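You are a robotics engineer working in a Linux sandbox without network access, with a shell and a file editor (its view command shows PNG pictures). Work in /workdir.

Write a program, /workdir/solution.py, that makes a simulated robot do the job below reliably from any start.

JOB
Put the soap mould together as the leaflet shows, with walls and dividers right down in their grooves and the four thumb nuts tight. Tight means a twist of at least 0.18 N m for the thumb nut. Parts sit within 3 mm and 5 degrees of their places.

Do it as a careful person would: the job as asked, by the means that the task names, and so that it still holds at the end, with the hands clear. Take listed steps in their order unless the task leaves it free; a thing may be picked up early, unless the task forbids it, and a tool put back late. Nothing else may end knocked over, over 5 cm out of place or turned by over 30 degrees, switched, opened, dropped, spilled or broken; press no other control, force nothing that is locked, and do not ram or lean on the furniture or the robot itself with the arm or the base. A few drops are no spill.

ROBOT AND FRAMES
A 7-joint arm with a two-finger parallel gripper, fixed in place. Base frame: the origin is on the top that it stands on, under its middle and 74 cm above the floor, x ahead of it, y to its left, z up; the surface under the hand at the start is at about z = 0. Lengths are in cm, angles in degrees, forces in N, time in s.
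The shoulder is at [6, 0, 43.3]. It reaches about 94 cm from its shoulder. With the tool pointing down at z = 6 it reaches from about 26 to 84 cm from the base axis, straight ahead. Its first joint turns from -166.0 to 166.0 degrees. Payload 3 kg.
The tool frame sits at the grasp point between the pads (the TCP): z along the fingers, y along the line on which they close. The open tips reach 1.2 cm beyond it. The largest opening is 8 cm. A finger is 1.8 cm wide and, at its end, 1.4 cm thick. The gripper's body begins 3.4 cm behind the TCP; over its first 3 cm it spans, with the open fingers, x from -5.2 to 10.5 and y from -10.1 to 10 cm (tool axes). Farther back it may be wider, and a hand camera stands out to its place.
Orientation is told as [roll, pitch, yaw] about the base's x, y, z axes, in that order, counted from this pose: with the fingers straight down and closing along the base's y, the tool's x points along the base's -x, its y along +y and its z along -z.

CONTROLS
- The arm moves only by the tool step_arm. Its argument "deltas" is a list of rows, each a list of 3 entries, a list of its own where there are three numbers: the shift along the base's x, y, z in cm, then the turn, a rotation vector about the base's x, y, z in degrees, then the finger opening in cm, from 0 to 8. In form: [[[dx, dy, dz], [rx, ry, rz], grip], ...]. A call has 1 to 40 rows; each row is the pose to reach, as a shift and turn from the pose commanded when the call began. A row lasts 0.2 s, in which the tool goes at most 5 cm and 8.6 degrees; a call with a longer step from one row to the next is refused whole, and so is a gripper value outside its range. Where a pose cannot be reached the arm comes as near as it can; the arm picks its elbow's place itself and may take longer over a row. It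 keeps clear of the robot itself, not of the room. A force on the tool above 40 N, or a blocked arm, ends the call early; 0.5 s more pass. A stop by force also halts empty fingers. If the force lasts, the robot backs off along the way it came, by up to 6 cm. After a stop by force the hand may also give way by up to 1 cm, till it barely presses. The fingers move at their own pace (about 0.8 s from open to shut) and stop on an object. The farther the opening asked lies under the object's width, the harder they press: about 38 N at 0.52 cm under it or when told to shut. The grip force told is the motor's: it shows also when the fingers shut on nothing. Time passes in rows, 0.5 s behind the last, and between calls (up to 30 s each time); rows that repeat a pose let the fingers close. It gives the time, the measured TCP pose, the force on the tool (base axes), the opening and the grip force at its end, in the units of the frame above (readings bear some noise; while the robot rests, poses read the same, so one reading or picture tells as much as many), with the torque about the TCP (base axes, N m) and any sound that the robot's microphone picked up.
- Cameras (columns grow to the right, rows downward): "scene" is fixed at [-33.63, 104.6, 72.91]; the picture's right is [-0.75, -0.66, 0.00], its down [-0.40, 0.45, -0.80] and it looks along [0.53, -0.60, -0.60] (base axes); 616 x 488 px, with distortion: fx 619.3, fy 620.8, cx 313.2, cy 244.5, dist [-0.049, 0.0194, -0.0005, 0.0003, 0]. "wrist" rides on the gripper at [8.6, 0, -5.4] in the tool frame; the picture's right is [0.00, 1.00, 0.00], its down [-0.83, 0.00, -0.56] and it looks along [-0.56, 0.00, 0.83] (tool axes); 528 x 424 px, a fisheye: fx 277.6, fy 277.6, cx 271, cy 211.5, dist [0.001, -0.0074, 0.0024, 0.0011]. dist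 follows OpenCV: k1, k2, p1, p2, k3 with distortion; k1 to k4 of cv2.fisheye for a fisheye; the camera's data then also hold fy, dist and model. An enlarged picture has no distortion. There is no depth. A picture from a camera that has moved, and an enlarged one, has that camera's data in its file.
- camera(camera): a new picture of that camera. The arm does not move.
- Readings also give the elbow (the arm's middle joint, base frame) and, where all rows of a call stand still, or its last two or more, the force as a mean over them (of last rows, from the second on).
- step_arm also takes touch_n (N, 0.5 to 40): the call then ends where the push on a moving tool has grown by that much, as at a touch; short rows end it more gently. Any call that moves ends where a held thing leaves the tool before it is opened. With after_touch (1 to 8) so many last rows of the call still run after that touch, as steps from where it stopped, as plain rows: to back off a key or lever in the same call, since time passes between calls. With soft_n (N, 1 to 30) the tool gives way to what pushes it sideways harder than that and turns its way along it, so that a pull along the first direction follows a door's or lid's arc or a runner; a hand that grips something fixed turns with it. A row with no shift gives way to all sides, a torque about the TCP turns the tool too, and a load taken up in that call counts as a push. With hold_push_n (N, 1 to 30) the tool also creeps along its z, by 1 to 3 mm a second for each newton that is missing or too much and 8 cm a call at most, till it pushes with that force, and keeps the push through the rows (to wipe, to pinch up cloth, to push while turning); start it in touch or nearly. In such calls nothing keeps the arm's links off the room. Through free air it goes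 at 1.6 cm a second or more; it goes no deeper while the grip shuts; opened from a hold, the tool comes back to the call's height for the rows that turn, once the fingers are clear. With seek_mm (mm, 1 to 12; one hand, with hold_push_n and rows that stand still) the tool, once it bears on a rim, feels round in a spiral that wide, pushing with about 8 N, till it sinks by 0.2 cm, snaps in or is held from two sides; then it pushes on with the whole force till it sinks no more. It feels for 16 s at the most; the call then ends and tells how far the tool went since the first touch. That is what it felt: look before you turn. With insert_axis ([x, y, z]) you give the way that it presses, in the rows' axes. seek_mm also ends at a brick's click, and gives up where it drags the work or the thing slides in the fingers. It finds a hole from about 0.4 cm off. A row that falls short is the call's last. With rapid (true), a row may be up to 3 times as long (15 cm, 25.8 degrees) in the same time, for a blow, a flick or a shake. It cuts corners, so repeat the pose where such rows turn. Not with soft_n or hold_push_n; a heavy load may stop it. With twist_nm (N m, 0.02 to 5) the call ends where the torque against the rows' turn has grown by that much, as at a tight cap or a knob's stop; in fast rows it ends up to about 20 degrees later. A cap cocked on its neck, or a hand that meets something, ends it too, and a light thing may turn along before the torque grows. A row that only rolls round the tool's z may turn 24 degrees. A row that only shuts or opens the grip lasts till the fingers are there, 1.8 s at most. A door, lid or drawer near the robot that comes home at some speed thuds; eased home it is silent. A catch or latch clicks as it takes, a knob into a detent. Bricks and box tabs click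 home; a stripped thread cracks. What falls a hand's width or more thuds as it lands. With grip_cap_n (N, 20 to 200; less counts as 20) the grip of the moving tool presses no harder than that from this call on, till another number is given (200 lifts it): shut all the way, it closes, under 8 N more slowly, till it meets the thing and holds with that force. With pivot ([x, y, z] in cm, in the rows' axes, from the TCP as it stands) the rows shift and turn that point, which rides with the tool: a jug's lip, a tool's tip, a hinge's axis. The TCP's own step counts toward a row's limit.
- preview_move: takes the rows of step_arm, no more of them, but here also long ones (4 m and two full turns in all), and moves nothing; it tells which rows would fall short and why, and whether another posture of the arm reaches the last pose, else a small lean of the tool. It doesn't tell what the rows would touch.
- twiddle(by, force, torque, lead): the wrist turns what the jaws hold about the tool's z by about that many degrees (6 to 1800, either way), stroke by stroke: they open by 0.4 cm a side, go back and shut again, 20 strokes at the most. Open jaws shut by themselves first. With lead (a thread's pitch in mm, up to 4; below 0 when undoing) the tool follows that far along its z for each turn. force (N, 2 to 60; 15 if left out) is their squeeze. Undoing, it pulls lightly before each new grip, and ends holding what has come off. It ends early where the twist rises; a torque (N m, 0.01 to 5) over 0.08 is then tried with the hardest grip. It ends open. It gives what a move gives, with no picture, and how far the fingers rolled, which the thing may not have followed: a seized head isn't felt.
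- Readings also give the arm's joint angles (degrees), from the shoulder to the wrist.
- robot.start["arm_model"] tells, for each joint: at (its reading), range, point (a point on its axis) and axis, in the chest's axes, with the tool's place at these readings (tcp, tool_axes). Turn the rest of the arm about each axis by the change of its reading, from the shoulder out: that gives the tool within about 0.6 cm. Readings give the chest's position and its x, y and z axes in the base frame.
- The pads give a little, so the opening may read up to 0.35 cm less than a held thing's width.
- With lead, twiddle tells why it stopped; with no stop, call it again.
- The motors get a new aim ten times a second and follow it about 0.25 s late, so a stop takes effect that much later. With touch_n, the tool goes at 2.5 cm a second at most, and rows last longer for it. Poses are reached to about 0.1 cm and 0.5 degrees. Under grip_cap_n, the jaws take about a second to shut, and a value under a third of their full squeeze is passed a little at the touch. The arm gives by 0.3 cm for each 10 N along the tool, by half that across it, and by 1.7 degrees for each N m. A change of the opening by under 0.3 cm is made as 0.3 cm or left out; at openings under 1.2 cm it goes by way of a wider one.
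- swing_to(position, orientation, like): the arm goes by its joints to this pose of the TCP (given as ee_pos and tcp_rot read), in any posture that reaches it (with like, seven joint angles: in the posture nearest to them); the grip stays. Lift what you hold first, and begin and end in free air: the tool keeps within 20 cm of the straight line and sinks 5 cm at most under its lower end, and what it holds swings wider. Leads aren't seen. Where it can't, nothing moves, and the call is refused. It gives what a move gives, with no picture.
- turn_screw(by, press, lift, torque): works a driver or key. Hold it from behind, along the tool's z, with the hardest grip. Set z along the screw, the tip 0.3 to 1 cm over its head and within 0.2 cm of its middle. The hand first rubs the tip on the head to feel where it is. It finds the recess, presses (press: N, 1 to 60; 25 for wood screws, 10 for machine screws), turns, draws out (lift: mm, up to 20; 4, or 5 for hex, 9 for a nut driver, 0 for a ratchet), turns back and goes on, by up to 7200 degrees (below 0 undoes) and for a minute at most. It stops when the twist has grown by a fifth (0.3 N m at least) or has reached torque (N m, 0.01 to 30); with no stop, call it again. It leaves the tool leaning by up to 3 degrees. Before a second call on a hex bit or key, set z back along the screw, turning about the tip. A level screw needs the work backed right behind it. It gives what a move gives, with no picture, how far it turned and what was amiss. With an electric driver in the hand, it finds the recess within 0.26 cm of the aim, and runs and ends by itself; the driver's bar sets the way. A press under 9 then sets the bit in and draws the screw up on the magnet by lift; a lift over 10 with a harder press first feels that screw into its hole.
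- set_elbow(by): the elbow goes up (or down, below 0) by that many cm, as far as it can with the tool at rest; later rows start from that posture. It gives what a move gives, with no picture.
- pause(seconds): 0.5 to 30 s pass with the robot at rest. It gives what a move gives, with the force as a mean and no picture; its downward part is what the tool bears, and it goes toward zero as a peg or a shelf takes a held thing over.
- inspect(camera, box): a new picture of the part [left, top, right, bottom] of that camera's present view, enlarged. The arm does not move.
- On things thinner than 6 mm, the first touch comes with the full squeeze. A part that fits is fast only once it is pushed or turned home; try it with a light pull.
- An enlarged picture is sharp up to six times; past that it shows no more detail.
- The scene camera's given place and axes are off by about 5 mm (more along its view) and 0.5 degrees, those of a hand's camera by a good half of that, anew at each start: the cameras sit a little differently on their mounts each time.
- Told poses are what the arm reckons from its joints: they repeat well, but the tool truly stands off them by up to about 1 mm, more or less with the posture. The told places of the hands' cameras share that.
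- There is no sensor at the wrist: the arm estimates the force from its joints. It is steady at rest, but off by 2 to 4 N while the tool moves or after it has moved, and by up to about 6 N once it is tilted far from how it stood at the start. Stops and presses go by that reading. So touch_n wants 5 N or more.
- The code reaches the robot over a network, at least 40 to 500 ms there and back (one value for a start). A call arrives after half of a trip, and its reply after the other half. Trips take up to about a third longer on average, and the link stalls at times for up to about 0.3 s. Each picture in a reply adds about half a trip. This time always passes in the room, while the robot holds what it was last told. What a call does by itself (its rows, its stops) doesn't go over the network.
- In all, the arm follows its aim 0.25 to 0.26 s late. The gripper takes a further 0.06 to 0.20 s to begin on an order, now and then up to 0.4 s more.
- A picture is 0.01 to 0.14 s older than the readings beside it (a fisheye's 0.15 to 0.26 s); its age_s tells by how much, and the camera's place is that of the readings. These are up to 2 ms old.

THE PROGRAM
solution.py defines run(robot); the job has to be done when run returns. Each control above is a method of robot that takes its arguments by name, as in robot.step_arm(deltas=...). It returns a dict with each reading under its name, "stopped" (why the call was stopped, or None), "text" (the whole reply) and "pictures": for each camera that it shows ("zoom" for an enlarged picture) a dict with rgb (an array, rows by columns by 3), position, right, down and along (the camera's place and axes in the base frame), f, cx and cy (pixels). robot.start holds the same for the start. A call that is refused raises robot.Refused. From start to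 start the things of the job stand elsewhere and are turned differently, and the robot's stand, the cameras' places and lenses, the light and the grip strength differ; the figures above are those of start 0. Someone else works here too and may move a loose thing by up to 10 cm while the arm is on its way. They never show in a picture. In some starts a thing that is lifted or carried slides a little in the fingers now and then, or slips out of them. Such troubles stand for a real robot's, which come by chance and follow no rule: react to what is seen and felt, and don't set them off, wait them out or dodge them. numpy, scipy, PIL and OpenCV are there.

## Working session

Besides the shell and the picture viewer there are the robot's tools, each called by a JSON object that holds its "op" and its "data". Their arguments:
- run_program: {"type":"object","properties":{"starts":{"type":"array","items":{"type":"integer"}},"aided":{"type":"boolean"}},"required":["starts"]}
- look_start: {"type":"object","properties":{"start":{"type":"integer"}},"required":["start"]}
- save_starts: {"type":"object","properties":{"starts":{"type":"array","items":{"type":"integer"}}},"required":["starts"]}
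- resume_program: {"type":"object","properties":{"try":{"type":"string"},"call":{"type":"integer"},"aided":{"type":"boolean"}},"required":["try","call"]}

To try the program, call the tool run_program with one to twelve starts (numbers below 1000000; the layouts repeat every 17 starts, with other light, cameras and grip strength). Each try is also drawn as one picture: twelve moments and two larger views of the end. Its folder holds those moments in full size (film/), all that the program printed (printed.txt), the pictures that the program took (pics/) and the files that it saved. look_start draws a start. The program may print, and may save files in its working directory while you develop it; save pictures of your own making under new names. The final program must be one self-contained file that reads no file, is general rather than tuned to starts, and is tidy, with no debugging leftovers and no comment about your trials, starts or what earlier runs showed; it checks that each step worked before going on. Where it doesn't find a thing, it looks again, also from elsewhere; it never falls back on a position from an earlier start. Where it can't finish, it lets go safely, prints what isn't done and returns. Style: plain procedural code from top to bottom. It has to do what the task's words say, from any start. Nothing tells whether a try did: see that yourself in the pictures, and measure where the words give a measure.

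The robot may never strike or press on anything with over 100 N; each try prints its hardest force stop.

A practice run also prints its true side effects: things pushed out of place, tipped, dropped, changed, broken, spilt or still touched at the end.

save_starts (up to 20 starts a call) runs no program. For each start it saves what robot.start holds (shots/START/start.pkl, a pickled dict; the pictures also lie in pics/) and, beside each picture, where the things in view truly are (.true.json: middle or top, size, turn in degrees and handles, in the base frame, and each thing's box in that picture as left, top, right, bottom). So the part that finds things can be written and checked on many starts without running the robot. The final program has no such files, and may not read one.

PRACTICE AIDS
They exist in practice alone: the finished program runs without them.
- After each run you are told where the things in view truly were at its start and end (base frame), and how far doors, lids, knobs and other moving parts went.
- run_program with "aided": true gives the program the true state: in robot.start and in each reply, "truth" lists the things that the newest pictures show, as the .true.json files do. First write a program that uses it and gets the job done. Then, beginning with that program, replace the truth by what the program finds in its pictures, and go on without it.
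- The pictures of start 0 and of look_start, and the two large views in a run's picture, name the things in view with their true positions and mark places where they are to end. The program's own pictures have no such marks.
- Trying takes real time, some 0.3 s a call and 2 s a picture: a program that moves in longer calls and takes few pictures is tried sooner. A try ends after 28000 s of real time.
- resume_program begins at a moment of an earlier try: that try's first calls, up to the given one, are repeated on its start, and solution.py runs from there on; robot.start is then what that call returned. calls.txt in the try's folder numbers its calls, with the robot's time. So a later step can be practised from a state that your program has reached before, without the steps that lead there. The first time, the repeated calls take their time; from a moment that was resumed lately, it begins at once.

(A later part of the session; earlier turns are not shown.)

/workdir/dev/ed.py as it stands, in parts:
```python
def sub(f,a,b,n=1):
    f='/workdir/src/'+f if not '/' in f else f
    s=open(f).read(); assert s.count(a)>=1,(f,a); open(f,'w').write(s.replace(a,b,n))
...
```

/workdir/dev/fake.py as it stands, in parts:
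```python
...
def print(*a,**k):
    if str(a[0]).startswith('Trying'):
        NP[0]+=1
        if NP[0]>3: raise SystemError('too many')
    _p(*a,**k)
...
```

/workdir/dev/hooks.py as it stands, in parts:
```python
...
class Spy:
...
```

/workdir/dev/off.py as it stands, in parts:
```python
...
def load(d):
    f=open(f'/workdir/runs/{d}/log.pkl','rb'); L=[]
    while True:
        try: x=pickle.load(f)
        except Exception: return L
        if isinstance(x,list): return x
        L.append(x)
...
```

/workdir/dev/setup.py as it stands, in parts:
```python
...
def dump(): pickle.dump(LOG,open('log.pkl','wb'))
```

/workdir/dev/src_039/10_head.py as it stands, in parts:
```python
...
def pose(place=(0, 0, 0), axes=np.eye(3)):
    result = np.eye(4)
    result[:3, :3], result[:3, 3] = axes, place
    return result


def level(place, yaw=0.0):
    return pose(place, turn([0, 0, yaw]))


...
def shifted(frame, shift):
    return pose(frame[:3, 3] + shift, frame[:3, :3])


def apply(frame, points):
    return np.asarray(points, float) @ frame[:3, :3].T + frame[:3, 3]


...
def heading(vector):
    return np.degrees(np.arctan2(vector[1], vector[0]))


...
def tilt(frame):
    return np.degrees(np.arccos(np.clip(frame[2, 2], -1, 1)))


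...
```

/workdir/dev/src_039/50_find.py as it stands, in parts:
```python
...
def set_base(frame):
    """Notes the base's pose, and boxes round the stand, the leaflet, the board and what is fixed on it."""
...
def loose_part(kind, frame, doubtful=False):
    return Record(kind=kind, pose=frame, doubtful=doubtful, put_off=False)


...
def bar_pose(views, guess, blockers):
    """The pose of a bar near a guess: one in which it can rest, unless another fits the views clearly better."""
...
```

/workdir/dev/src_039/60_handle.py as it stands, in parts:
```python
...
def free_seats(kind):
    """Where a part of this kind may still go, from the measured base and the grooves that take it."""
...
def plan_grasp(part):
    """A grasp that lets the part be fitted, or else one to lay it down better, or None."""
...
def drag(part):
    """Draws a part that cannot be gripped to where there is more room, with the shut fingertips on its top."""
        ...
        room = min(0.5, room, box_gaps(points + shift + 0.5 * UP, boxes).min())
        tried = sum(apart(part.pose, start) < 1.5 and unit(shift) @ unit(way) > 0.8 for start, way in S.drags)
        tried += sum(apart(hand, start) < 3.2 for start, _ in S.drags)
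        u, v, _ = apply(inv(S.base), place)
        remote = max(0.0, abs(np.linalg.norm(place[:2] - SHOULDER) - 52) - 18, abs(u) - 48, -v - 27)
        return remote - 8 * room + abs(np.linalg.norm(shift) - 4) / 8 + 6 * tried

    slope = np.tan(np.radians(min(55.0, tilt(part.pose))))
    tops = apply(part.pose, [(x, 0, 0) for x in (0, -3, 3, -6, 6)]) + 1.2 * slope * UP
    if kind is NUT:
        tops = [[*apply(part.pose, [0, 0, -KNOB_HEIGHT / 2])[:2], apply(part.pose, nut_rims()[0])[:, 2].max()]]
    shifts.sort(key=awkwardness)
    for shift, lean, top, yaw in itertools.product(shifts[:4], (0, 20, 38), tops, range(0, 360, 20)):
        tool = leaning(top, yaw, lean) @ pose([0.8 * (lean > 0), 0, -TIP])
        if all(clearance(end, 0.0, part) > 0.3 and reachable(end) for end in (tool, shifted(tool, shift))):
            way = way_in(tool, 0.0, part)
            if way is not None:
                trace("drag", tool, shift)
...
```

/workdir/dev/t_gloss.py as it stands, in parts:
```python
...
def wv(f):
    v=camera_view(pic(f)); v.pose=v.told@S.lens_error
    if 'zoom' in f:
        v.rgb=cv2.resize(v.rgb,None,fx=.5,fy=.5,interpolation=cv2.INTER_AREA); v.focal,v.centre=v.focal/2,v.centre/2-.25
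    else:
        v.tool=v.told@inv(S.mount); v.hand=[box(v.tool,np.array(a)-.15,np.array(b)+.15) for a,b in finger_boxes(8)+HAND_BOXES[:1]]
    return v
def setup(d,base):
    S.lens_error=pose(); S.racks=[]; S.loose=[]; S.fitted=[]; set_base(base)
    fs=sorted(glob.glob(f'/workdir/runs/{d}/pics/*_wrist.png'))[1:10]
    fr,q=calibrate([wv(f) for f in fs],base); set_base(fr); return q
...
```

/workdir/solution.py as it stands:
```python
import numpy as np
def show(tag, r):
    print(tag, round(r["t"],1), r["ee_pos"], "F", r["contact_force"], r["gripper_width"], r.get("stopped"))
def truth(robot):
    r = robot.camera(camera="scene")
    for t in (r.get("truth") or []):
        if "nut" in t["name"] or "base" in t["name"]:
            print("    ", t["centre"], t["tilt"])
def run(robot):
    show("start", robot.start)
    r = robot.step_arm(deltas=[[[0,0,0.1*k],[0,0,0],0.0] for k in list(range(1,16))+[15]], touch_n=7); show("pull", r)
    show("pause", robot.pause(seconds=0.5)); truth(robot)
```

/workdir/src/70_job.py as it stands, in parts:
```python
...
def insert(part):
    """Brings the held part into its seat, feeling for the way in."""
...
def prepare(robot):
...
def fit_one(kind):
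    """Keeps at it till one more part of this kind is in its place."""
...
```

View /workdir/dev/o.png

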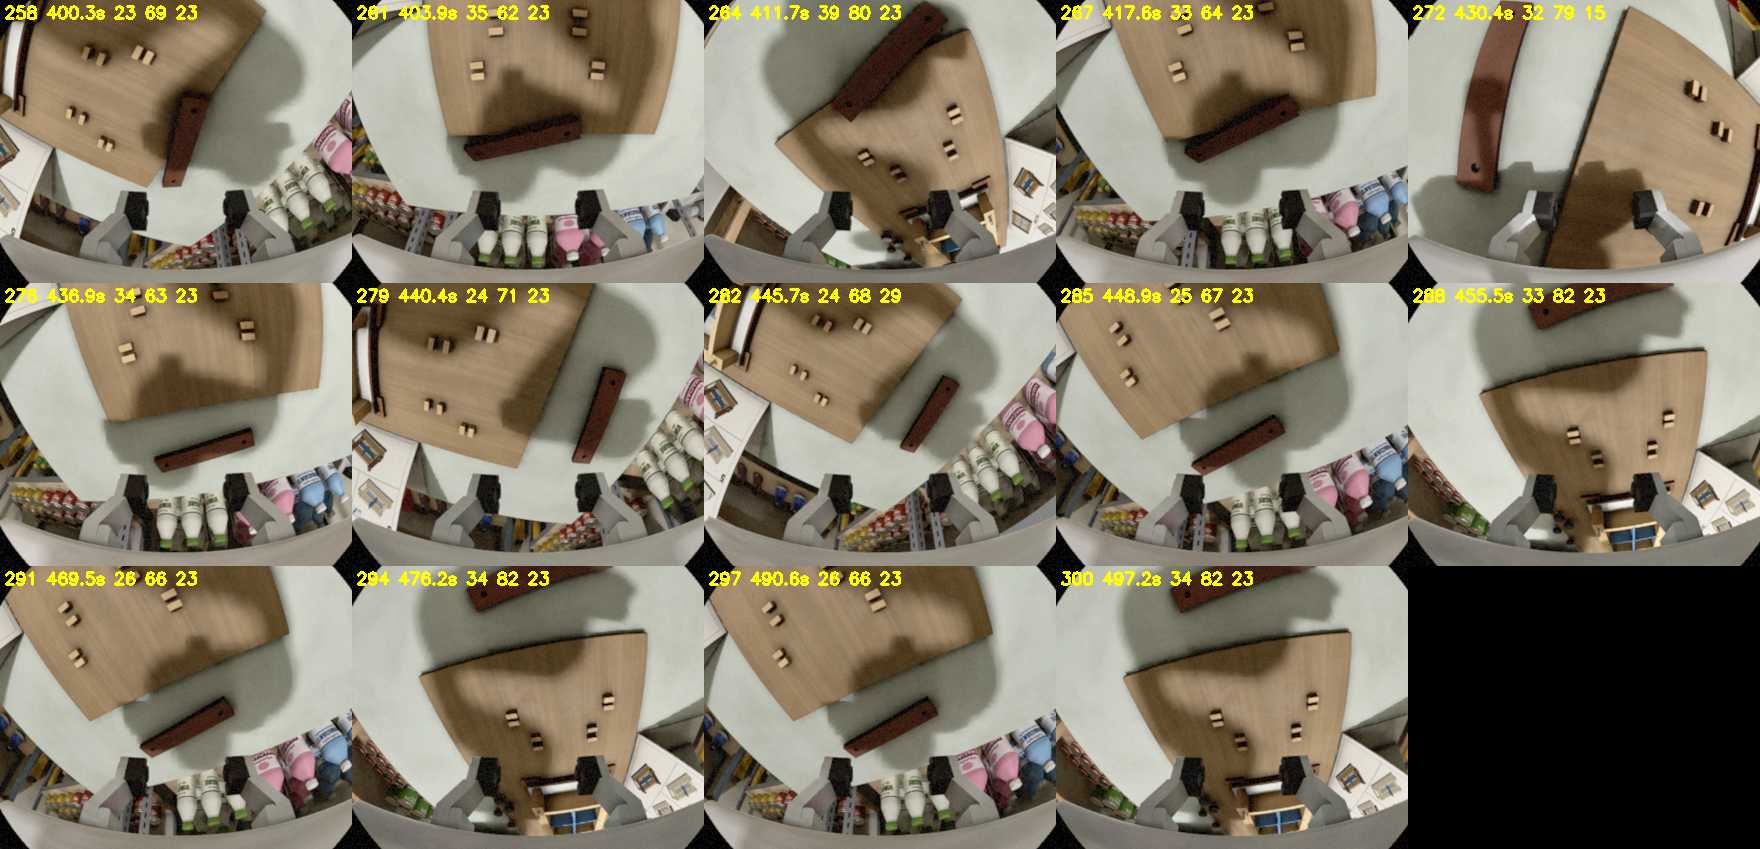

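```bash
cd /workdir; cp -r src dev/src_040; python3 - <<'EOF'
import sys; sys.path.insert(0,'dev')
from ed import sub
sub('src/60_handle.py','''    tops = apply(part.pose, [(x, 0, 0) for x in (0, -3, 3, -6, 6)]) + 1.2 * slope * UP
''','''    corner = np.sign(apply(inv(part.pose), [*SHOULDER, 0])) * (np.array(kind.size) / 2 - 0.45) * [1, 1, 0]
    tops = apply(part.pose, [(x, 0, 0) for x in (0, -3, 3, -6, 6)] + [corner]) + 1.2 * slope * UP
''')
EOF
cat > dev/t_bar98.py <<'EOF'
exec(open('/workdir/dev/t_gloss.py').read().split("if __name__")[0])
class Stop(Exception): pass
def trace(*a):
    if a[0]=='drag': S.sh=a[2]; S.tl=a[1]; raise Stop
print(setup('039_start98',level((34.5,36,3.2),-90)))
P='/workdir/runs/039_start98/pics/%d_wrist.png'
for a,b in ((323,326),(329,333)):
    fr,q=bar_pose([wv(P%a),wv(P%b)],level((34.9,84.8,2.0),10),S.screens); print(fr[:3,3],heading(fr[:,0]),tilt(fr),q)
st=dict(lens=S.lens_error,base=S.base,racks=[],loose=[('clamp bar',fr)],fitted=[])
for k in KIT[:5]:
    for n in range(k.count if k is not BAR else 1):
        seat=min(free_seats(k),key=lambda s:s[1,3]); S.fitted.append(Record(kind=k,pose=seat)); st['fitted'].append((k.name,seat))
pickle.dump(st,open('/workdir/dev/state98.pkl','wb'))
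for f0 in (fr,level((34.9,84.8,1.2),10),level((34.9,84.8,1.2),100),level((27.6,88.5,1.2),-2),level((27.6,89,1.2),88)):
    p=loose_part(BAR,f0); S.loose=[p]; S.drags=[]
    for n in range(4):
        t=time.time(); g=plan_grasp(p)
        if g is not None: print('   grasp',g.ready); break
        try: drag(p)
        except Stop: print(p.pose[:3,3],S.sh,S.tl[:3,3],round(tilt(S.tl)),round(time.time()-t)); S.drags.append((p.pose,S.sh)); p.pose=shifted(p.pose,S.sh)
        except Trouble as e: print(p.pose[:3,3],e); break
EOF
python3 dev/t_bar98.py
```

```text
0.9941077441077442
[34.91 84.76  1.09] 10.225792518125472 0.2717271714784769 0.842490487440679
[34.89 84.75  1.07] 10.354488394260647 0.46695962677093744 0.8192106064122456
[34.89 84.75  1.07] [-12.56  -3.36   0.  ] [27.18 81.97  2.57] 142 4
   grasp False
[34.9 84.8  1.2] [-12.56  -3.36   0.  ] [27.17 82.06  2.64] 142 4
   grasp False
[34.9 84.8  1.2] [-13.   0.   0.] [35.13 76.99  2.6 ] 160 5
   grasp False
[27.6 88.5  1.2] the clamp bar cannot be reached
[27.6 89.   1.2] [-6.93 -4.    0.  ] [26.05 80.89  2.64] 142 6
   grasp False
```

```bash
cd /workdir; cat > dev/hook_state.py <<'EOF'

def run(robot):
    global CAP
    st=pickle.load(open('/workdir/dev/state98.pkl','rb')); K={k.name:k for k in KIT}; r=Spy(robot)
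    s0=pickle.load(open('/workdir/shots/0/start.pkl','rb'))
    r.start=dict(robot.start)
    for k in s0: r.start.setdefault(k,s0[k])
    prepare(r); S.truth=None; S.opening=max(0,S.reading['gripper_width'])
    S.lens_error=st['lens']; S.racks=list(st['racks']); set_base(st['base'])
    S.loose=[loose_part(K[n],f) for n,f in st['loose']]; S.fitted=[Record(kind=K[n],pose=f) for n,f in st['fitted']]
    CAP=S.reading['t']+500; t=time.time()
    try: fit_one(BAR); print('fitted')
    except (Trouble,SystemError) as e: print('failed',e)
    finally: trace('real time',round(time.time()-t))
EOF
cat src/*.py dev/hooks.py dev/hook_state.py > solution.py; sed -n 284,290p runs/039_start98/calls.txt
```

```text
284 448.8 s pause
285 448.9 s camera
286 454.4 s swing_to
287 455.5 s pause
288 455.5 s camera
289 468.4 s swing_to
290 469.4 s pause
```

{"op": "resume_program", "data": {"try": "039_start98", "call": 287}}

```text
start 98: the program ran to its end; ended at 670 s after 113 calls; force stops 0; side effects: none; picture: runs/042_start98/film.png
truly, at the start (base frame, cm): side wall middle [33.5, 55.0, 3.5], turned 180.0 degrees; end wall middle [34.5, 61.0, 3.5], turned 180.0 degrees; clamp bar middle [37.0, 76.8, 1.6], turned 109.0 degrees; side wall middle [33.5, 17.0, 3.5], turned 0.0 degrees; end wall middle [34.5, 11.0, 3.5], turned 0.0 degrees; clamp bar middle [35.2, -6.4, 1.5], turned 10.0 degrees; long divider middle [34.5, 66.5, 3.4], turned 0.0 degrees; short divider middle [34.5, 5.5, 3.4], turned 0.0 degrees; thumb nut middle [17.9, 44.0, 2.4], turned -117.0 degrees; thumb nut middle [19.0, 39.5, 2.4], turned -90.0 degrees; thumb nut middle [13.8, 33.9, 1.2], turned -38.0 degrees; thumb nut middle [15.7, 26.8, 2.4], turned -150.0 degrees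; soap mould leaflet middle [58.5, 36.0, 13.3], turned -90.0 degrees; mould base middle [34.5, 36.0, 5.4], turned -90.0 degrees; mould work board middle [31.5, 36.0, 1.2], turned -90.0 degrees
truly, at the end (base frame, cm): side wall middle [27.7, 35.9, 5.5], turned -90.0 degrees; end wall middle [34.6, 45.5, 5.5], turned 180.0 degrees; clamp bar middle [34.5, 47.2, 8.3], turned -90.0 degrees; side wall middle [41.4, 35.9, 5.5], turned 90.0 degrees; end wall middle [34.5, 26.3, 5.5], turned 0.0 degrees; clamp bar middle [34.4, 24.7, 8.3], turned -90.0 degrees; long divider middle [34.6, 35.9, 5.4], turned 90.0 degrees; short divider middle [34.6, 35.9, 5.4], turned 0.0 degrees; thumb nut middle [17.9, 44.0, 2.4], turned -117.0 degrees; thumb nut middle [19.0, 39.5, 2.4], turned -90.0 degrees; thumb nut middle [13.8, 33.9, 1.2], turned -39.0 degrees; thumb nut middle [15.7, 26.8, 2.4], turned -150.0 degrees; mould base middle [34.5, 36.0, 5.4], turned -90.0 degrees; mould work board middle [31.5, 36.0, 1.2], turned -90.0 degrees; soap mould leaflet middle [58.5, 36.0, 13.3], turned -90.0 degrees
fitted
```

```bash
cd /workdir; cut -c1-200 runs/042_start98/trace.txt
```

```text
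468 #1 located clamp bar [34.91 84.74  1.08][-0.   0.1 10.3] 0.82 measure_bar
468 #1 seated? [ 0.4  37.67 -7.81][-0.   0.1 10.3]
468 #1 plan None
468 #1 drag [27.2  81.97  2.55][180. -38.  80.] [-12.56  -3.36   0.  ]
506 #3 located clamp bar [25.65 83.63  1.19][-1.   0.3  5. ] 0.46 measure_bar
516 #5 located clamp bar [27.04 83.78  1.12][-0.5  0.3  4.9] 0.83 measure_bar
516 #5 seated? [-7.48 36.7  -7.78][-0.5  0.3  5. ]
516 #5 plan None
516 #5 drag [21.04 83.16  2.6 ][180. -38.  80.] [-9.66 -2.59  0.  ]
552 #7 located clamp bar [17.38 81.88  1.12][0.4 0.1 5.7] 0.93 measure_bar
552 #7 seated? [-17.13  34.8   -7.78][0.4 0.1 5.7]
552 #7 plan ('[-2.25  0.    0.56][180. -38.  28.]', False)
563 #8 confirm [ 0.03 -0.04 -0.02][ 0.   0.  -0.1] 0.80
568 #9 gripped [ 0.    0.04 -0.  ][ 0. -0.  0.] 0.38 3.35
583 #9 laid [18.03 52.9   3.15][  0.2  -0.1 -90. ]
594 #11 located clamp bar [18.14 51.81  2.43][  0.7  -0.3 -89.3] 0.38 measure_bar
606 #13 located clamp bar [17.61 51.73  2.39][  0.2   0.  -93.1] 0.40 measure_bar
617 #16 located clamp bar [17.57 51.73  2.42][ 0.  -0.  86.5] 0.51 measure_bar
628 #18 located clamp bar [18.04 51.84  3.54][-2.   8.4 90.1] 0.68 measure_bar
628 #18 seated? [16.46 -4.76 -5.36][ -2.    8.4 -89.9]
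628 #18 plan ('[-0.   -0.    0.12][180.   0. 180.]', True)
636 #19 confirm [ 0.03 -0.03  0.03][ 0.1  0.1 -0. ] 0.94
642 #20 gripped [-0.01 -0.01  0.02][0.  0.1 0. ] 0.85 3.35
647 #21 held [ 0.01 -0.    0.01][-0.   0.7 -0. ] 0.97 False
653 #22 held [ 0.02 -0.   -0.01][0. 1. 0.] 1.00 False
659 #23 held [ 0.02 -0.01  0.  ][0.  0.8 0. ] 0.97 False
659 #23 push [1.2 1.2]
664 #23 push [-0.12 -0.04]
664 #23 tap 0 [-0.12 -0.04]
669 #24 seat quality 0.85
669 #24 seated? [ 0.07  0.02 -0.11][0.  0.2 0. ]
669 #24 PRINT fitted
669 #24 real time 296
```

```bash
cd /workdir; python3 dev/final.py; cp solution.py dev/final_043.py; cp -r src dev/src_043; diff dev/final_039.py solution.py
```

```text
1913 lines; long: []
unused top: ['run']
blank runs 0 ['s\n\ndef turn(vector):', 'e\n\ndef forward(joints):', 'g\n\ndef measured():', 's\n\ndef camera_view(picture):', 's\n\ndef prism_edges(corners, top, bottom, gap, closed=True):']
1604c1604,1605
<     tops = apply(part.pose, [(x, 0, 0) for x in (0, -3, 3, -6, 6)]) + 1.2 * slope * UP
---
>     corner = np.sign(apply(inv(part.pose), [*SHOULDER, 0])) * (np.array(kind.size) / 2 - 0.45) * [1, 1, 0]
>     tops = apply(part.pose, [(x, 0, 0) for x in (0, -3, 3, -6, 6)] + [corner]) + 1.2 * slope * UP
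1765,1766c1766,1767
<             move(shifted(S.aim, UP * 0.6), stride=0.1, touch_n=7)
<             if S.aim[2, 3] - before < 0.35:
---
>             move(shifted(S.aim, UP * 0.65), stride=0.1, touch_n=7)
>             if measured()[2, 3] - before < 0.2:
```

{"op": "run_program", "data": {"starts": [106,107,109,110,111,112,113,114,115,116,117,118]}}

```text
start 106: the program ran to its end; ended at 1663 s after 654 calls; force stops 0; side effects: none; picture: runs/043_start106/film.png
truly, at the start (base frame, cm): side wall middle [33.5, 55.0, 3.5], turned 180.0 degrees; end wall middle [34.5, 61.0, 3.5], turned -180.0 degrees; clamp bar middle [32.9, 75.4, 1.8], turned -115.0 degrees; side wall middle [33.5, 17.0, 3.5], turned 0.0 degrees; end wall middle [34.5, 11.0, 3.5], turned 0.0 degrees; clamp bar middle [34.4, -5.3, 1.3], turned -90.0 degrees; long divider middle [34.5, 66.5, 3.4], turned 0.0 degrees; short divider middle [34.5, 5.5, 3.4], turned 0.0 degrees; thumb nut middle [12.7, 48.1, 1.2], turned 57.0 degrees; thumb nut middle [21.8, 42.0, 2.4], turned -63.0 degrees; thumb nut middle [12.0, 34.0, 1.2], turned -110.0 degrees; thumb nut middle [19.0, 25.5, 2.4], turned -90.0 degrees; mould work board middle [31.5, 36.0, 1.2], turned -90.0 degrees; mould base middle [34.5, 36.0, 5.4], turned -90.0 degrees
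truly, at the end (base frame, cm): side wall middle [27.6, 35.9, 5.4], turned -90.0 degrees; end wall middle [34.4, 45.5, 5.5], turned -180.0 degrees; clamp bar middle [34.4, 47.1, 8.3], turned 90.0 degrees; side wall middle [41.3, 35.9, 5.4], turned 90.0 degrees; end wall middle [34.4, 26.3, 5.5], turned 0.0 degrees; clamp bar middle [34.4, 24.7, 8.3], turned -90.0 degrees; long divider middle [34.3, 35.8, 5.4], turned 90.0 degrees; short divider middle [34.3, 35.8, 5.4], turned 0.0 degrees; thumb nut middle [41.2, 24.7, 10.1], turned -152.0 degrees; thumb nut middle [27.6, 24.8, 10.1], turned -57.0 degrees; thumb nut middle [27.7, 47.2, 10.1], turned -123.0 degrees; thumb nut middle [41.3, 47.1, 10.1], turned -133.0 degrees; mould base middle [34.4, 35.9, 5.4], turned -90.0 degrees; mould work board middle [31.5, 36.0, 1.2], turned -90.0 degrees; soap mould leaflet middle [58.7, 36.7, 13.3], turned -90.0 degrees
Trying again: the side wall has slipped out of the fingers.
Trying again: the end wall has slipped out of the fingers.
Trying again: the clamp bar has slipped out of the fingers.
The mould is put together.

start 107: the program ran to its end; ended at 2130 s after 1005 calls; force stops 0; side effects: none; picture: runs/043_start107/film.png
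truly, at the start (base frame, cm): side wall middle [33.5, 60.0, 3.5], turned -180.0 degrees; end wall middle [34.5, 66.0, 3.5], turned -180.0 degrees; clamp bar middle [36.5, 77.5, 1.8], turned -90.0 degrees; side wall middle [33.5, 22.0, 3.5], turned 0.0 degrees; end wall middle [34.5, 16.0, 3.5], turned 0.0 degrees; clamp bar middle [36.2, -0.5, 1.4], turned -104.0 degrees; long divider middle [34.5, 71.5, 3.4], turned 0.0 degrees; short divider middle [34.5, 10.5, 3.4], turned 0.0 degrees; thumb nut middle [16.5, 53.6, 2.4], turned -174.0 degrees; thumb nut middle [21.6, 49.9, 2.4], turned 174.0 degrees; thumb nut middle [13.6, 33.0, 1.2], turned -152.0 degrees; thumb nut middle [11.8, 26.7, 1.2], turned -175.0 degrees; mould base middle [34.5, 41.0, 5.4], turned -90.0 degrees; mould work board middle [31.5, 41.0, 1.2], turned -90.0 degrees; soap mould leaflet middle [58.5, 41.0, 13.3], turned -90.0 degrees
truly, at the end (base frame, cm): side wall middle [27.8, 41.2, 5.4], turned -90.0 degrees; end wall middle [34.6, 50.7, 5.5], turned -180.0 degrees; clamp bar middle [34.6, 52.3, 8.3], turned -90.0 degrees; side wall middle [41.4, 41.2, 5.4], turned 90.0 degrees; end wall middle [34.6, 31.5, 5.5], turned 0.0 degrees; clamp bar middle [34.5, 30.0, 8.3], turned 90.0 degrees; long divider middle [34.5, 41.2, 5.4], turned 90.0 degrees; short divider middle [34.6, 41.1, 5.4], turned 0.0 degrees; thumb nut middle [41.3, 29.9, 10.1], turned -125.0 degrees; thumb nut middle [27.7, 29.9, 10.1], turned 117.0 degrees; thumb nut middle [27.7, 52.3, 10.1], turned 16.0 degrees; thumb nut middle [11.6, 41.3, 1.2], turned 115.0 degrees; mould base middle [34.5, 41.1, 5.4], turned -90.0 degrees; mould work board middle [31.5, 41.0, 1.2], turned -90.0 degrees; soap mould leaflet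 middle [58.5, 41.0, 13.3], turned -90.0 degrees
Trying again: no clamp bar is to be found.
Trying again: the thumb nut has slipped out of the fingers.
Trying again: the fingers did not get the thumb nut.
Trying again: the fingers did not get the thumb nut.
Trying again: the thumb nut cannot be reached.
Trying again: the fingers did not get the thumb nut.
Trying again: the thumb nut cannot be reached.
Trying again: the fingers did not get the thumb nut.
Trying again: the fingers did not get the thumb nut.
Trying again: the fingers did not get the thumb nut.
Trying again: the fingers did not get the thumb nut.
Trying again: the fingers did not get the thumb nut.
Trying again: the thumb nut cannot be reached.
Trying again: the thumb nut cannot be reached.
Trying again: the thumb nut cannot be reached.
Trying again: the fingers did not get the thumb nut.
Trying again: the thumb nut cannot be reached.
Trying again: the thumb nut cannot be reached.
Trying again: the thumb nut cannot be reached.
Trying again: the thumb nut cannot be reached.
Trying again: the thumb nut cannot be reached.
Trying again: the thumb nut cannot be reached.
Trying again: the thumb nut cannot be reached.
Trying again: the fingers did not get the thumb nut.
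Trying again: the thumb nut cannot be reached.
Trying again: the thumb nut cannot be reached.
Trying again: the thumb nut cannot be reached.
Trying again: the thumb nut cannot be reached.
Not finished: a thumb nut could not be fitted. Still to do: fit 1 x thumb nut, tighten the thumb nuts.

start 109: the program ran to its end; ended at 1727 s after 619 calls; force stops 0; side effects: none; picture: runs/043_start109/film.png
truly, at the start (base frame, cm): side wall middle [33.5, 60.0, 3.5], turned -180.0 degrees; end wall middle [34.5, 66.0, 3.5], turned -180.0 degrees; clamp bar middle [36.5, 77.5, 1.8], turned -90.0 degrees; side wall middle [33.5, 22.0, 3.5], turned 0.0 degrees; end wall middle [34.5, 16.0, 3.5], turned 0.0 degrees; clamp bar middle [37.9, 0.1, 1.5], turned -81.0 degrees; long divider middle [34.5, 71.5, 3.4], turned 0.0 degrees; short divider middle [34.5, 10.5, 3.4], turned 0.0 degrees; thumb nut middle [17.7, 55.6, 2.4], turned -10.0 degrees; thumb nut middle [9.6, 47.8, 1.2], turned -87.0 degrees; thumb nut middle [15.5, 38.1, 2.4], turned 10.0 degrees; thumb nut middle [12.7, 30.5, 1.2], turned -77.0 degrees; mould base middle [34.5, 41.0, 5.4], turned -90.0 degrees; mould work board middle [31.5, 41.0, 1.2], turned -90.0 degrees
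truly, at the end (base frame, cm): side wall middle [27.9, 41.0, 5.4], turned -90.0 degrees; end wall middle [34.7, 50.6, 5.5], turned -180.0 degrees; clamp bar middle [34.7, 52.3, 8.3], turned 90.0 degrees; side wall middle [41.5, 41.0, 5.4], turned 90.0 degrees; end wall middle [34.7, 31.3, 5.4], turned 0.0 degrees; clamp bar middle [34.7, 29.8, 8.3], turned -90.0 degrees; long divider middle [34.7, 40.9, 5.4], turned 90.0 degrees; short divider middle [34.7, 40.9, 5.4], turned 0.0 degrees; thumb nut middle [27.8, 29.8, 10.1], turned 69.0 degrees; thumb nut middle [41.4, 29.8, 10.1], turned 173.0 degrees; thumb nut middle [41.4, 52.2, 10.1], turned -74.0 degrees; thumb nut middle [27.8, 52.2, 10.1], turned -148.0 degrees; mould base middle [34.6, 41.0, 5.4], turned -90.0 degrees; mould work board middle [31.5, 41.0, 1.2], turned -90.0 degrees; soap mould leaflet middle [59.1, 44.3, 13.3], turned -91.0 degrees
Trying again: the side wall has slipped out of the fingers.
The mould is put together.

start 110: the program ran to its end; ended at 1605 s after 522 calls; force stops 0; side effects: none; picture: runs/043_start110/film.png
truly, at the start (base frame, cm): side wall middle [33.5, 55.0, 3.5], turned -180.0 degrees; end wall middle [34.5, 61.0, 3.5], turned -180.0 degrees; clamp bar middle [39.0, 77.0, 1.7], turned -4.0 degrees; side wall middle [33.5, 17.0, 3.5], turned 0.0 degrees; end wall middle [34.5, 11.0, 3.5], turned 0.0 degrees; clamp bar middle [31.7, -9.8, 0.6], turned -111.0 degrees; long divider middle [34.5, 66.5, 3.4], turned 0.0 degrees; short divider middle [34.5, 5.5, 3.4], turned 0.0 degrees; thumb nut middle [21.7, 43.5, 2.4], turned -134.0 degrees; thumb nut middle [13.2, 37.3, 1.2], turned 27.0 degrees; thumb nut middle [9.0, 30.2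, 1.2], turned 142.0 degrees; thumb nut middle [14.0, 25.6, 1.2], turned 157.0 degrees; mould work board middle [31.5, 36.0, 1.2], turned -90.0 degrees; mould base middle [34.5, 36.0, 5.4], turned -90.0 degrees
truly, at the end (base frame, cm): side wall middle [27.7, 35.9, 5.4], turned -90.0 degrees; end wall middle [34.5, 45.4, 5.5], turned 180.0 degrees; clamp bar middle [34.5, 47.2, 8.3], turned -90.0 degrees; side wall middle [41.3, 35.9, 5.4], turned 90.0 degrees; end wall middle [34.5, 26.2, 5.4], turned 0.0 degrees; clamp bar middle [34.4, 24.8, 8.3], turned 90.0 degrees; long divider middle [34.5, 35.8, 5.4], turned 90.0 degrees; short divider middle [34.5, 35.9, 5.4], turned 0.0 degrees; thumb nut middle [27.7, 24.7, 10.1], turned -119.0 degrees; thumb nut middle [41.3, 24.7, 10.1], turned -164.0 degrees; thumb nut middle [27.7, 47.1, 10.1], turned 69.0 degrees; thumb nut middle [41.3, 47.1, 10.1], turned 70.0 degrees; mould base middle [34.5, 35.9, 5.4], turned -90.0 degrees; mould work board middle [31.5, 36.0, 1.2], turned -90.0 degrees; soap mould leaflet middle [59.0, 37.4, 13.3], turned -90.0 degrees
The mould is put together.

start 111: the program ran to its end; ended at 1653 s after 518 calls; force stops 0; side effects: none; picture: runs/043_start111/film.png
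truly, at the start (base frame, cm): side wall middle [33.5, 60.0, 3.5], turned -180.0 degrees; end wall middle [34.5, 66.0, 3.5], turned -180.0 degrees; clamp bar middle [36.5, 77.5, 1.8], turned -90.0 degrees; side wall middle [33.5, 22.0, 3.5], turned 0.0 degrees; end wall middle [34.5, 16.0, 3.5], turned 0.0 degrees; clamp bar middle [36.1, -5.0, 1.3], turned -6.0 degrees; long divider middle [34.5, 71.5, 3.4], turned 0.0 degrees; short divider middle [34.5, 10.5, 3.4], turned 0.0 degrees; thumb nut middle [18.2, 46.9, 2.4], turned -20.0 degrees; thumb nut middle [13.7, 42.5, 1.2], turned 5.0 degrees; thumb nut middle [14.1, 32.6, 1.2], turned 54.0 degrees; thumb nut middle [19.0, 30.5, 2.4], turned -90.0 degrees
truly, at the end (base frame, cm): side wall middle [27.8, 40.9, 5.4], turned -90.0 degrees; end wall middle [34.7, 50.4, 5.5], turned 180.0 degrees; clamp bar middle [34.5, 52.2, 8.3], turned 90.0 degrees; side wall middle [41.4, 40.9, 5.4], turned 90.0 degrees; end wall middle [34.6, 31.2, 5.5], turned 0.0 degrees; clamp bar middle [34.5, 29.8, 8.3], turned -90.0 degrees; long divider middle [34.7, 40.8, 5.4], turned 90.0 degrees; short divider middle [34.6, 40.9, 5.4], turned 0.0 degrees; thumb nut middle [27.7, 29.8, 10.1], turned 139.0 degrees; thumb nut middle [41.4, 52.2, 10.1], turned 73.0 degrees; thumb nut middle [27.8, 52.2, 10.1], turned -105.0 degrees; thumb nut middle [41.3, 29.8, 10.1], turned 54.0 degrees; mould base middle [34.5, 41.0, 5.4], turned -90.0 degrees; mould work board middle [31.5, 41.0, 1.2], turned -90.0 degrees; soap mould leaflet middle [59.2, 42.9, 13.3], turned -89.0 degrees
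The mould is put together.

start 112: the program ran to its end; ended at 1613 s after 571 calls; force stops 0; side effects: none; picture: runs/043_start112/film.png
truly, at the start (base frame, cm): side wall middle [33.5, 55.0, 3.5], turned -180.0 degrees; end wall middle [34.5, 61.0, 3.5], turned -180.0 degrees; clamp bar middle [34.0, 75.3, 1.8], turned -106.0 degrees; side wall middle [33.5, 17.0, 3.5], turned 0.0 degrees; end wall middle [34.5, 11.0, 3.5], turned 0.0 degrees; clamp bar middle [33.2, -6.5, 1.5], turned -16.0 degrees; long divider middle [34.5, 66.5, 3.4], turned 0.0 degrees; short divider middle [34.5, 5.5, 3.4], turned 0.0 degrees; thumb nut middle [11.0, 44.9, 1.2], turned 6.0 degrees; thumb nut middle [15.9, 37.1, 2.4], turned -89.0 degrees; thumb nut middle [10.6, 34.3, 1.2], turned -113.0 degrees; thumb nut middle [13.7, 28.4, 1.2], turned 89.0 degrees; mould work board middle [31.5, 36.0, 1.2], turned -90.0 degrees; mould base middle [34.5, 36.0, 5.4], turned -90.0 degrees
truly, at the end (base frame, cm): side wall middle [27.8, 35.9, 5.4], turned -90.0 degrees; end wall middle [34.7, 45.4, 5.5], turned 180.0 degrees; clamp bar middle [34.5, 47.1, 8.3], turned 90.0 degrees; side wall middle [41.4, 35.9, 5.4], turned 90.0 degrees; end wall middle [34.5, 26.2, 5.4], turned 0.0 degrees; clamp bar middle [34.5, 24.8, 8.3], turned -90.0 degrees; long divider middle [34.6, 35.8, 5.4], turned 90.0 degrees; short divider middle [34.5, 35.8, 5.4], turned 0.0 degrees; thumb nut middle [41.3, 47.1, 10.1], turned -81.0 degrees; thumb nut middle [27.7, 47.2, 10.1], turned -159.0 degrees; thumb nut middle [41.3, 24.7, 10.1], turned 140.0 degrees; thumb nut middle [27.7, 24.8, 10.1], turned 93.0 degrees; mould base middle [34.5, 35.9, 5.4], turned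 -90.0 degrees; mould work board middle [31.5, 36.0, 1.2], turned -90.0 degrees; soap mould leaflet middle [58.5, 36.0, 13.3], turned -90.0 degrees
Trying again: the thumb nut is not where it was.
The mould is put together.

start 113: the program ran to its end; ended at 1534 s after 536 calls; force stops 0; side effects: none; picture: runs/043_start113/film.png
truly, at the start (base frame, cm): side wall middle [33.5, 55.0, 3.5], turned 180.0 degrees; end wall middle [34.5, 61.0, 3.5], turned 180.0 degrees; clamp bar middle [28.0, 76.2, 1.8], turned -134.0 degrees; side wall middle [33.5, 17.0, 3.5], turned 0.0 degrees; end wall middle [34.5, 11.0, 3.5], turned 0.0 degrees; clamp bar middle [37.3, -9.3, 1.3], turned -35.0 degrees; long divider middle [34.5, 66.5, 3.4], turned 0.0 degrees; short divider middle [34.5, 5.5, 3.4], turned 0.0 degrees; thumb nut middle [16.1, 53.2, 2.4], turned 93.0 degrees; thumb nut middle [17.2, 40.1, 2.4], turned -33.0 degrees; thumb nut middle [12.1, 27.9, 1.2], turned 139.0 degrees; thumb nut middle [19.0, 25.5, 2.4], turned -90.0 degrees; mould work board middle [31.5, 36.0, 1.2], turned -90.0 degrees; mould base middle [34.5, 36.0, 5.4], turned -90.0 degrees
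truly, at the end (base frame, cm): side wall middle [27.6, 35.7, 5.4], turned -90.0 degrees; end wall middle [34.4, 45.3, 5.5], turned -180.0 degrees; clamp bar middle [34.3, 47.0, 8.3], turned -90.0 degrees; side wall middle [41.2, 35.7, 5.4], turned 90.0 degrees; end wall middle [34.4, 26.0, 5.4], turned 0.0 degrees; clamp bar middle [34.4, 24.6, 8.3], turned -90.0 degrees; long divider middle [34.4, 35.6, 5.4], turned 90.0 degrees; short divider middle [34.4, 35.6, 5.4], turned 0.0 degrees; thumb nut middle [41.2, 24.6, 10.1], turned -13.0 degrees; thumb nut middle [27.6, 24.5, 10.1], turned 99.0 degrees; thumb nut middle [27.6, 46.9, 10.1], turned 60.0 degrees; thumb nut middle [41.2, 47.0, 10.1], turned -134.0 degrees; mould base middle [34.4, 35.8, 5.4], turned -90.0 degrees; mould work board middle [31.4, 35.8, 1.2], turned -90.0 degrees; soap mould leaflet middle [59.0, 33.8, 13.3], turned -91.0 degrees
Trying again: the clamp bar is not where it was.
The mould is put together.

start 114: the program ran to its end; ended at 1569 s after 500 calls; force stops 0; side effects: none; picture: runs/043_start114/film.png
truly, at the start (base frame, cm): side wall middle [33.5, 55.0, 3.5], turned -180.0 degrees; end wall middle [34.5, 61.0, 3.5], turned -180.0 degrees; clamp bar middle [36.5, 72.5, 1.8], turned -90.0 degrees; side wall middle [33.5, 17.0, 3.5], turned 0.0 degrees; end wall middle [34.5, 11.0, 3.5], turned 0.0 degrees; clamp bar middle [39.6, -8.3, 1.3], turned -123.0 degrees; long divider middle [34.5, 66.5, 3.4], turned 0.0 degrees; short divider middle [34.5, 5.5, 3.4], turned 0.0 degrees; thumb nut middle [13.0, 45.7, 1.2], turned 55.0 degrees; thumb nut middle [9.4, 41.3, 1.2], turned 87.0 degrees; thumb nut middle [9.8, 28.9, 1.2], turned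 -127.0 degrees; thumb nut middle [15.4, 27.3, 2.4], turned 104.0 degrees; mould base middle [34.5, 36.0, 5.4], turned -90.0 degrees; soap mould leaflet middle [59.3, 34.9, 13.3], turned -90.0 degrees; mould work board middle [31.5, 36.0, 1.2], turned -90.0 degrees
truly, at the end (base frame, cm): side wall middle [27.5, 36.0, 5.4], turned -90.0 degrees; end wall middle [34.3, 45.6, 5.4], turned 180.0 degrees; clamp bar middle [34.3, 47.1, 8.3], turned -90.0 degrees; side wall middle [41.1, 36.0, 5.4], turned 90.0 degrees; end wall middle [34.3, 26.4, 5.4], turned 0.0 degrees; clamp bar middle [34.3, 24.8, 8.3], turned 90.0 degrees; long divider middle [34.3, 36.0, 5.4], turned 90.0 degrees; short divider middle [34.3, 36.0, 5.4], turned 0.0 degrees; thumb nut middle [41.1, 47.1, 10.1], turned -30.0 degrees; thumb nut middle [41.1, 24.7, 10.1], turned -33.0 degrees; thumb nut middle [27.5, 47.1, 10.1], turned 157.0 degrees; thumb nut middle [27.5, 24.7, 10.1], turned 60.0 degrees; mould base middle [34.3, 35.9, 5.4], turned -90.0 degrees; mould work board middle [31.4, 36.0, 1.2], turned -90.0 degrees; soap mould leaflet middle [59.3, 34.9, 13.3], turned -90.0 degrees
Trying again: the fingers did not get the thumb nut.
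The mould is put together.

start 115: the program ran to its end; ended at 1566 s after 573 calls; force stops 0; side effects: none; picture: runs/043_start115/film.png
truly, at the start (base frame, cm): side wall middle [33.5, 55.0, 3.5], turned -180.0 degrees; end wall middle [34.5, 61.0, 3.5], turned -180.0 degrees; clamp bar middle [37.0, 76.8, 1.6], turned 109.0 degrees; side wall middle [33.5, 17.0, 3.5], turned 0.0 degrees; end wall middle [34.5, 11.0, 3.5], turned 0.0 degrees; clamp bar middle [35.2, -6.4, 1.5], turned 10.0 degrees; long divider middle [34.5, 66.5, 3.4], turned 0.0 degrees; short divider middle [34.5, 5.5, 3.4], turned 0.0 degrees; thumb nut middle [17.9, 44.0, 2.4], turned -117.0 degrees; thumb nut middle [19.0, 39.5, 2.4], turned -90.0 degrees; thumb nut middle [13.8, 33.9, 1.2], turned -38.0 degrees; thumb nut middle [15.7, 26.8, 2.4], turned -150.0 degrees; mould work board middle [31.5, 36.0, 1.2], turned -90.0 degrees; mould base middle [34.5, 36.0, 5.4], turned -90.0 degrees
truly, at the end (base frame, cm): side wall middle [27.7, 36.1, 5.4], turned -90.0 degrees; end wall middle [34.5, 45.8, 5.4], turned -180.0 degrees; clamp bar middle [34.5, 47.3, 8.3], turned 90.0 degrees; side wall middle [41.3, 36.1, 5.4], turned 90.0 degrees; end wall middle [34.6, 26.5, 5.5], turned 0.0 degrees; clamp bar middle [34.5, 25.0, 8.3], turned -90.0 degrees; long divider middle [34.5, 36.1, 5.4], turned 90.0 degrees; short divider middle [34.5, 36.2, 5.4], turned 0.0 degrees; thumb nut middle [41.3, 24.9, 10.1], turned 28.0 degrees; thumb nut middle [27.7, 24.9, 10.1], turned 41.0 degrees; thumb nut middle [27.7, 47.3, 10.1], turned 154.0 degrees; thumb nut middle [41.3, 47.3, 10.1], turned 155.0 degrees; mould base middle [34.5, 36.1, 5.4], turned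 -90.0 degrees; mould work board middle [31.5, 36.1, 1.2], turned -90.0 degrees; soap mould leaflet middle [58.5, 36.0, 13.3], turned -90.0 degrees
The mould is put together.

start 116: the program ran to its end; ended at 1682 s after 591 calls; force stops 0; side effects: none; picture: runs/043_start116/film.png
truly, at the start (base frame, cm): side wall middle [33.5, 55.0, 3.5], turned -180.0 degrees; end wall middle [34.5, 61.0, 3.5], turned -180.0 degrees; clamp bar middle [34.3, 75.8, 1.8], turned -46.0 degrees; side wall middle [33.5, 17.0, 3.5], turned 0.0 degrees; end wall middle [34.5, 11.0, 3.5], turned 0.0 degrees; clamp bar middle [34.3, -3.8, 1.8], turned 44.0 degrees; long divider middle [34.5, 66.5, 3.4], turned 0.0 degrees; short divider middle [34.5, 5.5, 3.4], turned 0.0 degrees; thumb nut middle [9.4, 52.6, 1.2], turned -61.0 degrees; thumb nut middle [14.0, 39.3, 1.2], turned 145.0 degrees; thumb nut middle [13.9, 29.9, 1.2], turned -170.0 degrees; thumb nut middle [17.1, 23.2, 2.4], turned -59.0 degrees; mould work board middle [31.5, 36.0, 1.2], turned -90.0 degrees; mould base middle [34.5, 36.0, 5.4], turned -90.0 degrees; soap mould leaflet middle [58.5, 36.0, 13.3], turned -90.0 degrees
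truly, at the end (base frame, cm): side wall middle [27.4, 35.9, 5.4], turned -90.0 degrees; end wall middle [34.2, 45.4, 5.4], turned 180.0 degrees; clamp bar middle [34.3, 47.1, 8.3], turned -90.0 degrees; side wall middle [41.1, 35.9, 5.4], turned 90.0 degrees; end wall middle [34.2, 26.3, 5.5], turned 0.0 degrees; clamp bar middle [34.3, 24.7, 8.3], turned -90.0 degrees; long divider middle [34.2, 35.9, 5.4], turned 90.0 degrees; short divider middle [34.2, 35.8, 5.4], turned 0.0 degrees; thumb nut middle [41.1, 24.7, 10.1], turned -131.0 degrees; thumb nut middle [27.5, 47.1, 10.1], turned -23.0 degrees; thumb nut middle [27.5, 24.7, 10.1], turned 99.0 degrees; thumb nut middle [41.1, 47.1, 10.1], turned 77.0 degrees; mould base middle [34.3, 35.9, 5.4], turned -90.0 degrees; mould work board middle [31.3, 35.9, 1.2], turned -90.0 degrees; soap mould leaflet middle [58.5, 36.0, 13.3], turned -90.0 degrees
Trying again: the thumb nut has slid in the fingers.
The mould is put together.

start 117: the program ran to its end; ended at 1618 s after 550 calls; force stops 0; side effects: none; picture: runs/043_start117/film.png
truly, at the start (base frame, cm): side wall middle [33.5, 60.0, 3.5], turned 180.0 degrees; end wall middle [34.5, 66.0, 3.5], turned 180.0 degrees; clamp bar middle [28.9, 78.8, 1.8], turned -119.0 degrees; side wall middle [33.5, 22.0, 3.5], turned 0.0 degrees; end wall middle [34.5, 16.0, 3.5], turned 0.0 degrees; clamp bar middle [32.7, -4.4, 1.2], turned -53.0 degrees; long divider middle [34.5, 71.5, 3.4], turned 0.0 degrees; short divider middle [34.5, 10.5, 3.4], turned 0.0 degrees; thumb nut middle [9.5, 51.3, 1.2], turned 61.0 degrees; thumb nut middle [13.6, 45.1, 1.2], turned 117.0 degrees; thumb nut middle [17.5, 37.0, 2.4], turned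 -98.0 degrees; thumb nut middle [19.0, 30.5, 2.4], turned -90.0 degrees; soap mould leaflet middle [58.9, 41.1, 13.3], turned -89.0 degrees; mould base middle [34.5, 41.0, 5.4], turned -90.0 degrees; mould work board middle [31.5, 41.0, 1.2], turned -90.0 degrees
truly, at the end (base frame, cm): side wall middle [27.9, 41.2, 5.4], turned -90.0 degrees; end wall middle [34.7, 50.8, 5.4], turned -180.0 degrees; clamp bar middle [34.6, 52.3, 8.3], turned 90.0 degrees; side wall middle [41.4, 41.2, 5.4], turned 90.0 degrees; end wall middle [34.7, 31.6, 5.5], turned 0.0 degrees; clamp bar middle [34.6, 30.0, 8.3], turned -90.0 degrees; long divider middle [34.7, 41.1, 5.4], turned 90.0 degrees; short divider middle [34.7, 41.2, 5.4], turned 0.0 degrees; thumb nut middle [41.4, 29.9, 10.1], turned -35.0 degrees; thumb nut middle [27.8, 29.9, 10.1], turned -52.0 degrees; thumb nut middle [27.8, 52.3, 10.1], turned -34.0 degrees; thumb nut middle [41.4, 52.3, 10.1], turned 49.0 degrees; mould base middle [34.6, 41.1, 5.4], turned -90.0 degrees; mould work board middle [31.5, 41.1, 1.2], turned -90.0 degrees; soap mould leaflet middle [58.9, 41.1, 13.3], turned -89.0 degrees
The mould is put together.

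start 118: the program ran to its end; ended at 1480 s after 528 calls; force stops 0; side effects: none; picture: runs/043_start118/film.png
truly, at the start (base frame, cm): side wall middle [33.5, 60.0, 3.5], turned 180.0 degrees; end wall middle [34.5, 66.0, 3.5], turned 180.0 degrees; clamp bar middle [27.6, 79.5, 1.8], turned -92.0 degrees; side wall middle [33.5, 22.0, 3.5], turned 0.0 degrees; end wall middle [34.5, 16.0, 3.5], turned 0.0 degrees; clamp bar middle [32.0, 1.6, 1.8], turned 60.0 degrees; long divider middle [34.5, 71.5, 3.4], turned 0.0 degrees; short divider middle [34.5, 10.5, 3.4], turned 0.0 degrees; thumb nut middle [11.6, 53.2, 1.2], turned 91.0 degrees; thumb nut middle [11.6, 47.7, 1.2], turned -104.0 degrees; thumb nut middle [9.0, 33.8, 1.2], turned 97.0 degrees; thumb nut middle [11.6, 26.8, 1.2], turned 164.0 degrees; soap mould leaflet middle [58.7, 39.7, 13.3], turned -90.0 degrees; mould base middle [34.5, 41.0, 5.4], turned -90.0 degrees; mould work board middle [31.5, 41.0, 1.2], turned -90.0 degrees
truly, at the end (base frame, cm): side wall middle [27.6, 40.9, 5.4], turned -90.0 degrees; end wall middle [34.4, 50.5, 5.4], turned 180.0 degrees; clamp bar middle [34.4, 52.0, 8.3], turned -90.0 degrees; side wall middle [41.3, 40.8, 5.4], turned 90.0 degrees; end wall middle [34.4, 31.2, 5.5], turned -1.0 degrees; clamp bar middle [34.4, 29.7, 8.3], turned -90.0 degrees; long divider middle [34.4, 40.8, 5.4], turned 90.0 degrees; short divider middle [34.4, 40.9, 5.4], turned -1.0 degrees; thumb nut middle [27.6, 29.7, 10.1], turned -129.0 degrees; thumb nut middle [27.7, 52.1, 10.1], turned 50.0 degrees; thumb nut middle [41.2, 29.7, 10.1], turned 1.0 degrees; thumb nut middle [41.3, 52.1, 10.1], turned 65.0 degrees; mould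 base middle [34.5, 40.9, 5.4], turned -90.0 degrees; mould work board middle [31.4, 41.0, 1.2], turned -90.0 degrees; soap mould leaflet middle [58.7, 39.7, 13.3], turned -90.0 degrees
The mould is put together.
```

```bash
cd /workdir; python3 - <<'EOF'
import json,glob
P='/workdir/runs/043_start107/'
calls=[l.split() for l in open(P+'calls.txt')]; pc=[c for c in calls if c[3] in('camera','inspect')]
fs=sorted(glob.glob(P+'pics/*.png'),key=lambda f:int(f.split('/')[-1].split('_')[0]))[2:]
print([c[0]+':'+c[1] for c in calls if c[3]=='twiddle'])
for f,c in list(zip(fs,pc)):
    if 480<int(c[0])<720:
        j=json.load(open(f[:-4]+'.json')); print(c[0],c[1],f.split('/')[-1],[round(x) for x in j['position']],end=' | ')
EOF
```

```text
['610:1028.7', '611:1090.1', '612:1114.3', '646:1229.8', '647:1291.2', '648:1315.2', '682:1424.2', '683:1485.2', '684:1509.9']
483 773.3 529_wrist.png [13, 41, 21] | 487 779.9 533_wrist.png [43, 52, 18] | 491 786.4 537_wrist.png [43, 52, 16] | 498 800.3 544_wrist.png [25, 41, 26] | 501 805.0 548_wrist.png [9, 23, 22] | 502 805.3 549_zoom.png [9, 23, 22] | 505 813.2 552_wrist.png [13, 39, 22] | 506 813.5 553_zoom.png [13, 39, 22] | 511 822.5 558_wrist.png [17, 36, 7] | 515 827.8 562_wrist.png [17, 35, 3] | 528 850.8 576_wrist.png [12, 57, 22] | 529 851.0 577_zoom.png [12, 57, 22] | 532 856.0 580_wrist.png [10, 46, 22] | 533 856.2 581_zoom.png [10, 46, 22] | 536 861.5 584_wrist.png [41, 29, 22] | 537 861.7 585_zoom.png [41, 29, 22] | 542 870.5 590_wrist.png [7, 56, 11] | 546 875.8 594_wrist.png [7, 57, 7] | 553 884.7 601_wrist.png [33, 50, 22] | 554 884.9 602_zoom.png [33, 50, 22] | 557 889.8 605_wrist.png [29, 39, 22] | 558 890.0 606_zoom.png [29, 39, 22] | 561 893.5 610_wrist.png [38, 30, 22] | 562 893.8 611_zoom.png [38, 30, 22] | 565 897.6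 614_wrist.png [27, 34, 22] | 566 897.8 615_zoom.png [27, 34, 22] | 571 907.0 620_wrist.png [22, 41, 16] | 580 919.0 629_wrist.png [7, 53, 22] | 581 919.2 630_zoom.png [7, 53, 22] | 584 927.5 633_wrist.png [18, 56, 22] | 585 927.7 634_zoom.png [18, 56, 22] | 588 934.5 637_wrist.png [41, 29, 22] | 589 934.8 638_zoom.png [41, 29, 22] | 594 940.3 643_wrist.png [21, 46, 12] | 598 945.6 648_wrist.png [21, 46, 8] | 616 1119.4 668_wrist.png [6, 27, 22] | 617 1119.6 669_zoom.png [6, 27, 22] | 620 1124.3 672_wrist.png [16, 31, 22] | 621 1124.5 673_zoom.png [16, 31, 22] | 624 1130.7 676_wrist.png [28, 52, 22] | 625 1131.0 677_zoom.png [28, 52, 22] | 630 1138.9 682_wrist.png [5, 33, 11] | 634 1144.0 686_wrist.png [5, 33, 7] | 652 1319.5 707_wrist.png [16, 40, 22] | 653 1319.7 708_zoom.png [16, 40, 22] | 656 1324.7 711_wrist.png [25, 48, 22] | 657 1325.0 712_zoom.png [25, 48, 22] | 660 1330.0 715_wrist.png [28, 29, 22] | 661 1330.2 716_zoom.png [28, 29, 22] | 666 1336.5 721_wrist.png [30, 48, 12] | 670 1341.8 725_wrist.png [30, 48, 8] | 688 1514.3 745_wrist.png [21, 44, 22] | 689 1514.5 746_zoom.png [21, 44, 22] | 692 1522.8 749_wrist.png [32, 44, 22] | 693 1523.0 750_zoom.png [32, 44, 22] | 696 1526.9 753_wrist.png [39, 53, 22] | 697 1527.2 754_zoom.png [39, 53, 22] | 700 1530.8 757_wrist.png [39, 41, 22] | 701 1531.1 758_zoom.png [39, 41, 22] | 706 1543.8 763_wrist.png [23, 41, 16] | 715 1555.7 772_wrist.png [22, 41, 22] | 716 1555.9 773_zoom.png [22, 41, 22] | 719 1564.3 776_wrist.png [33, 44, 22] | 
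```

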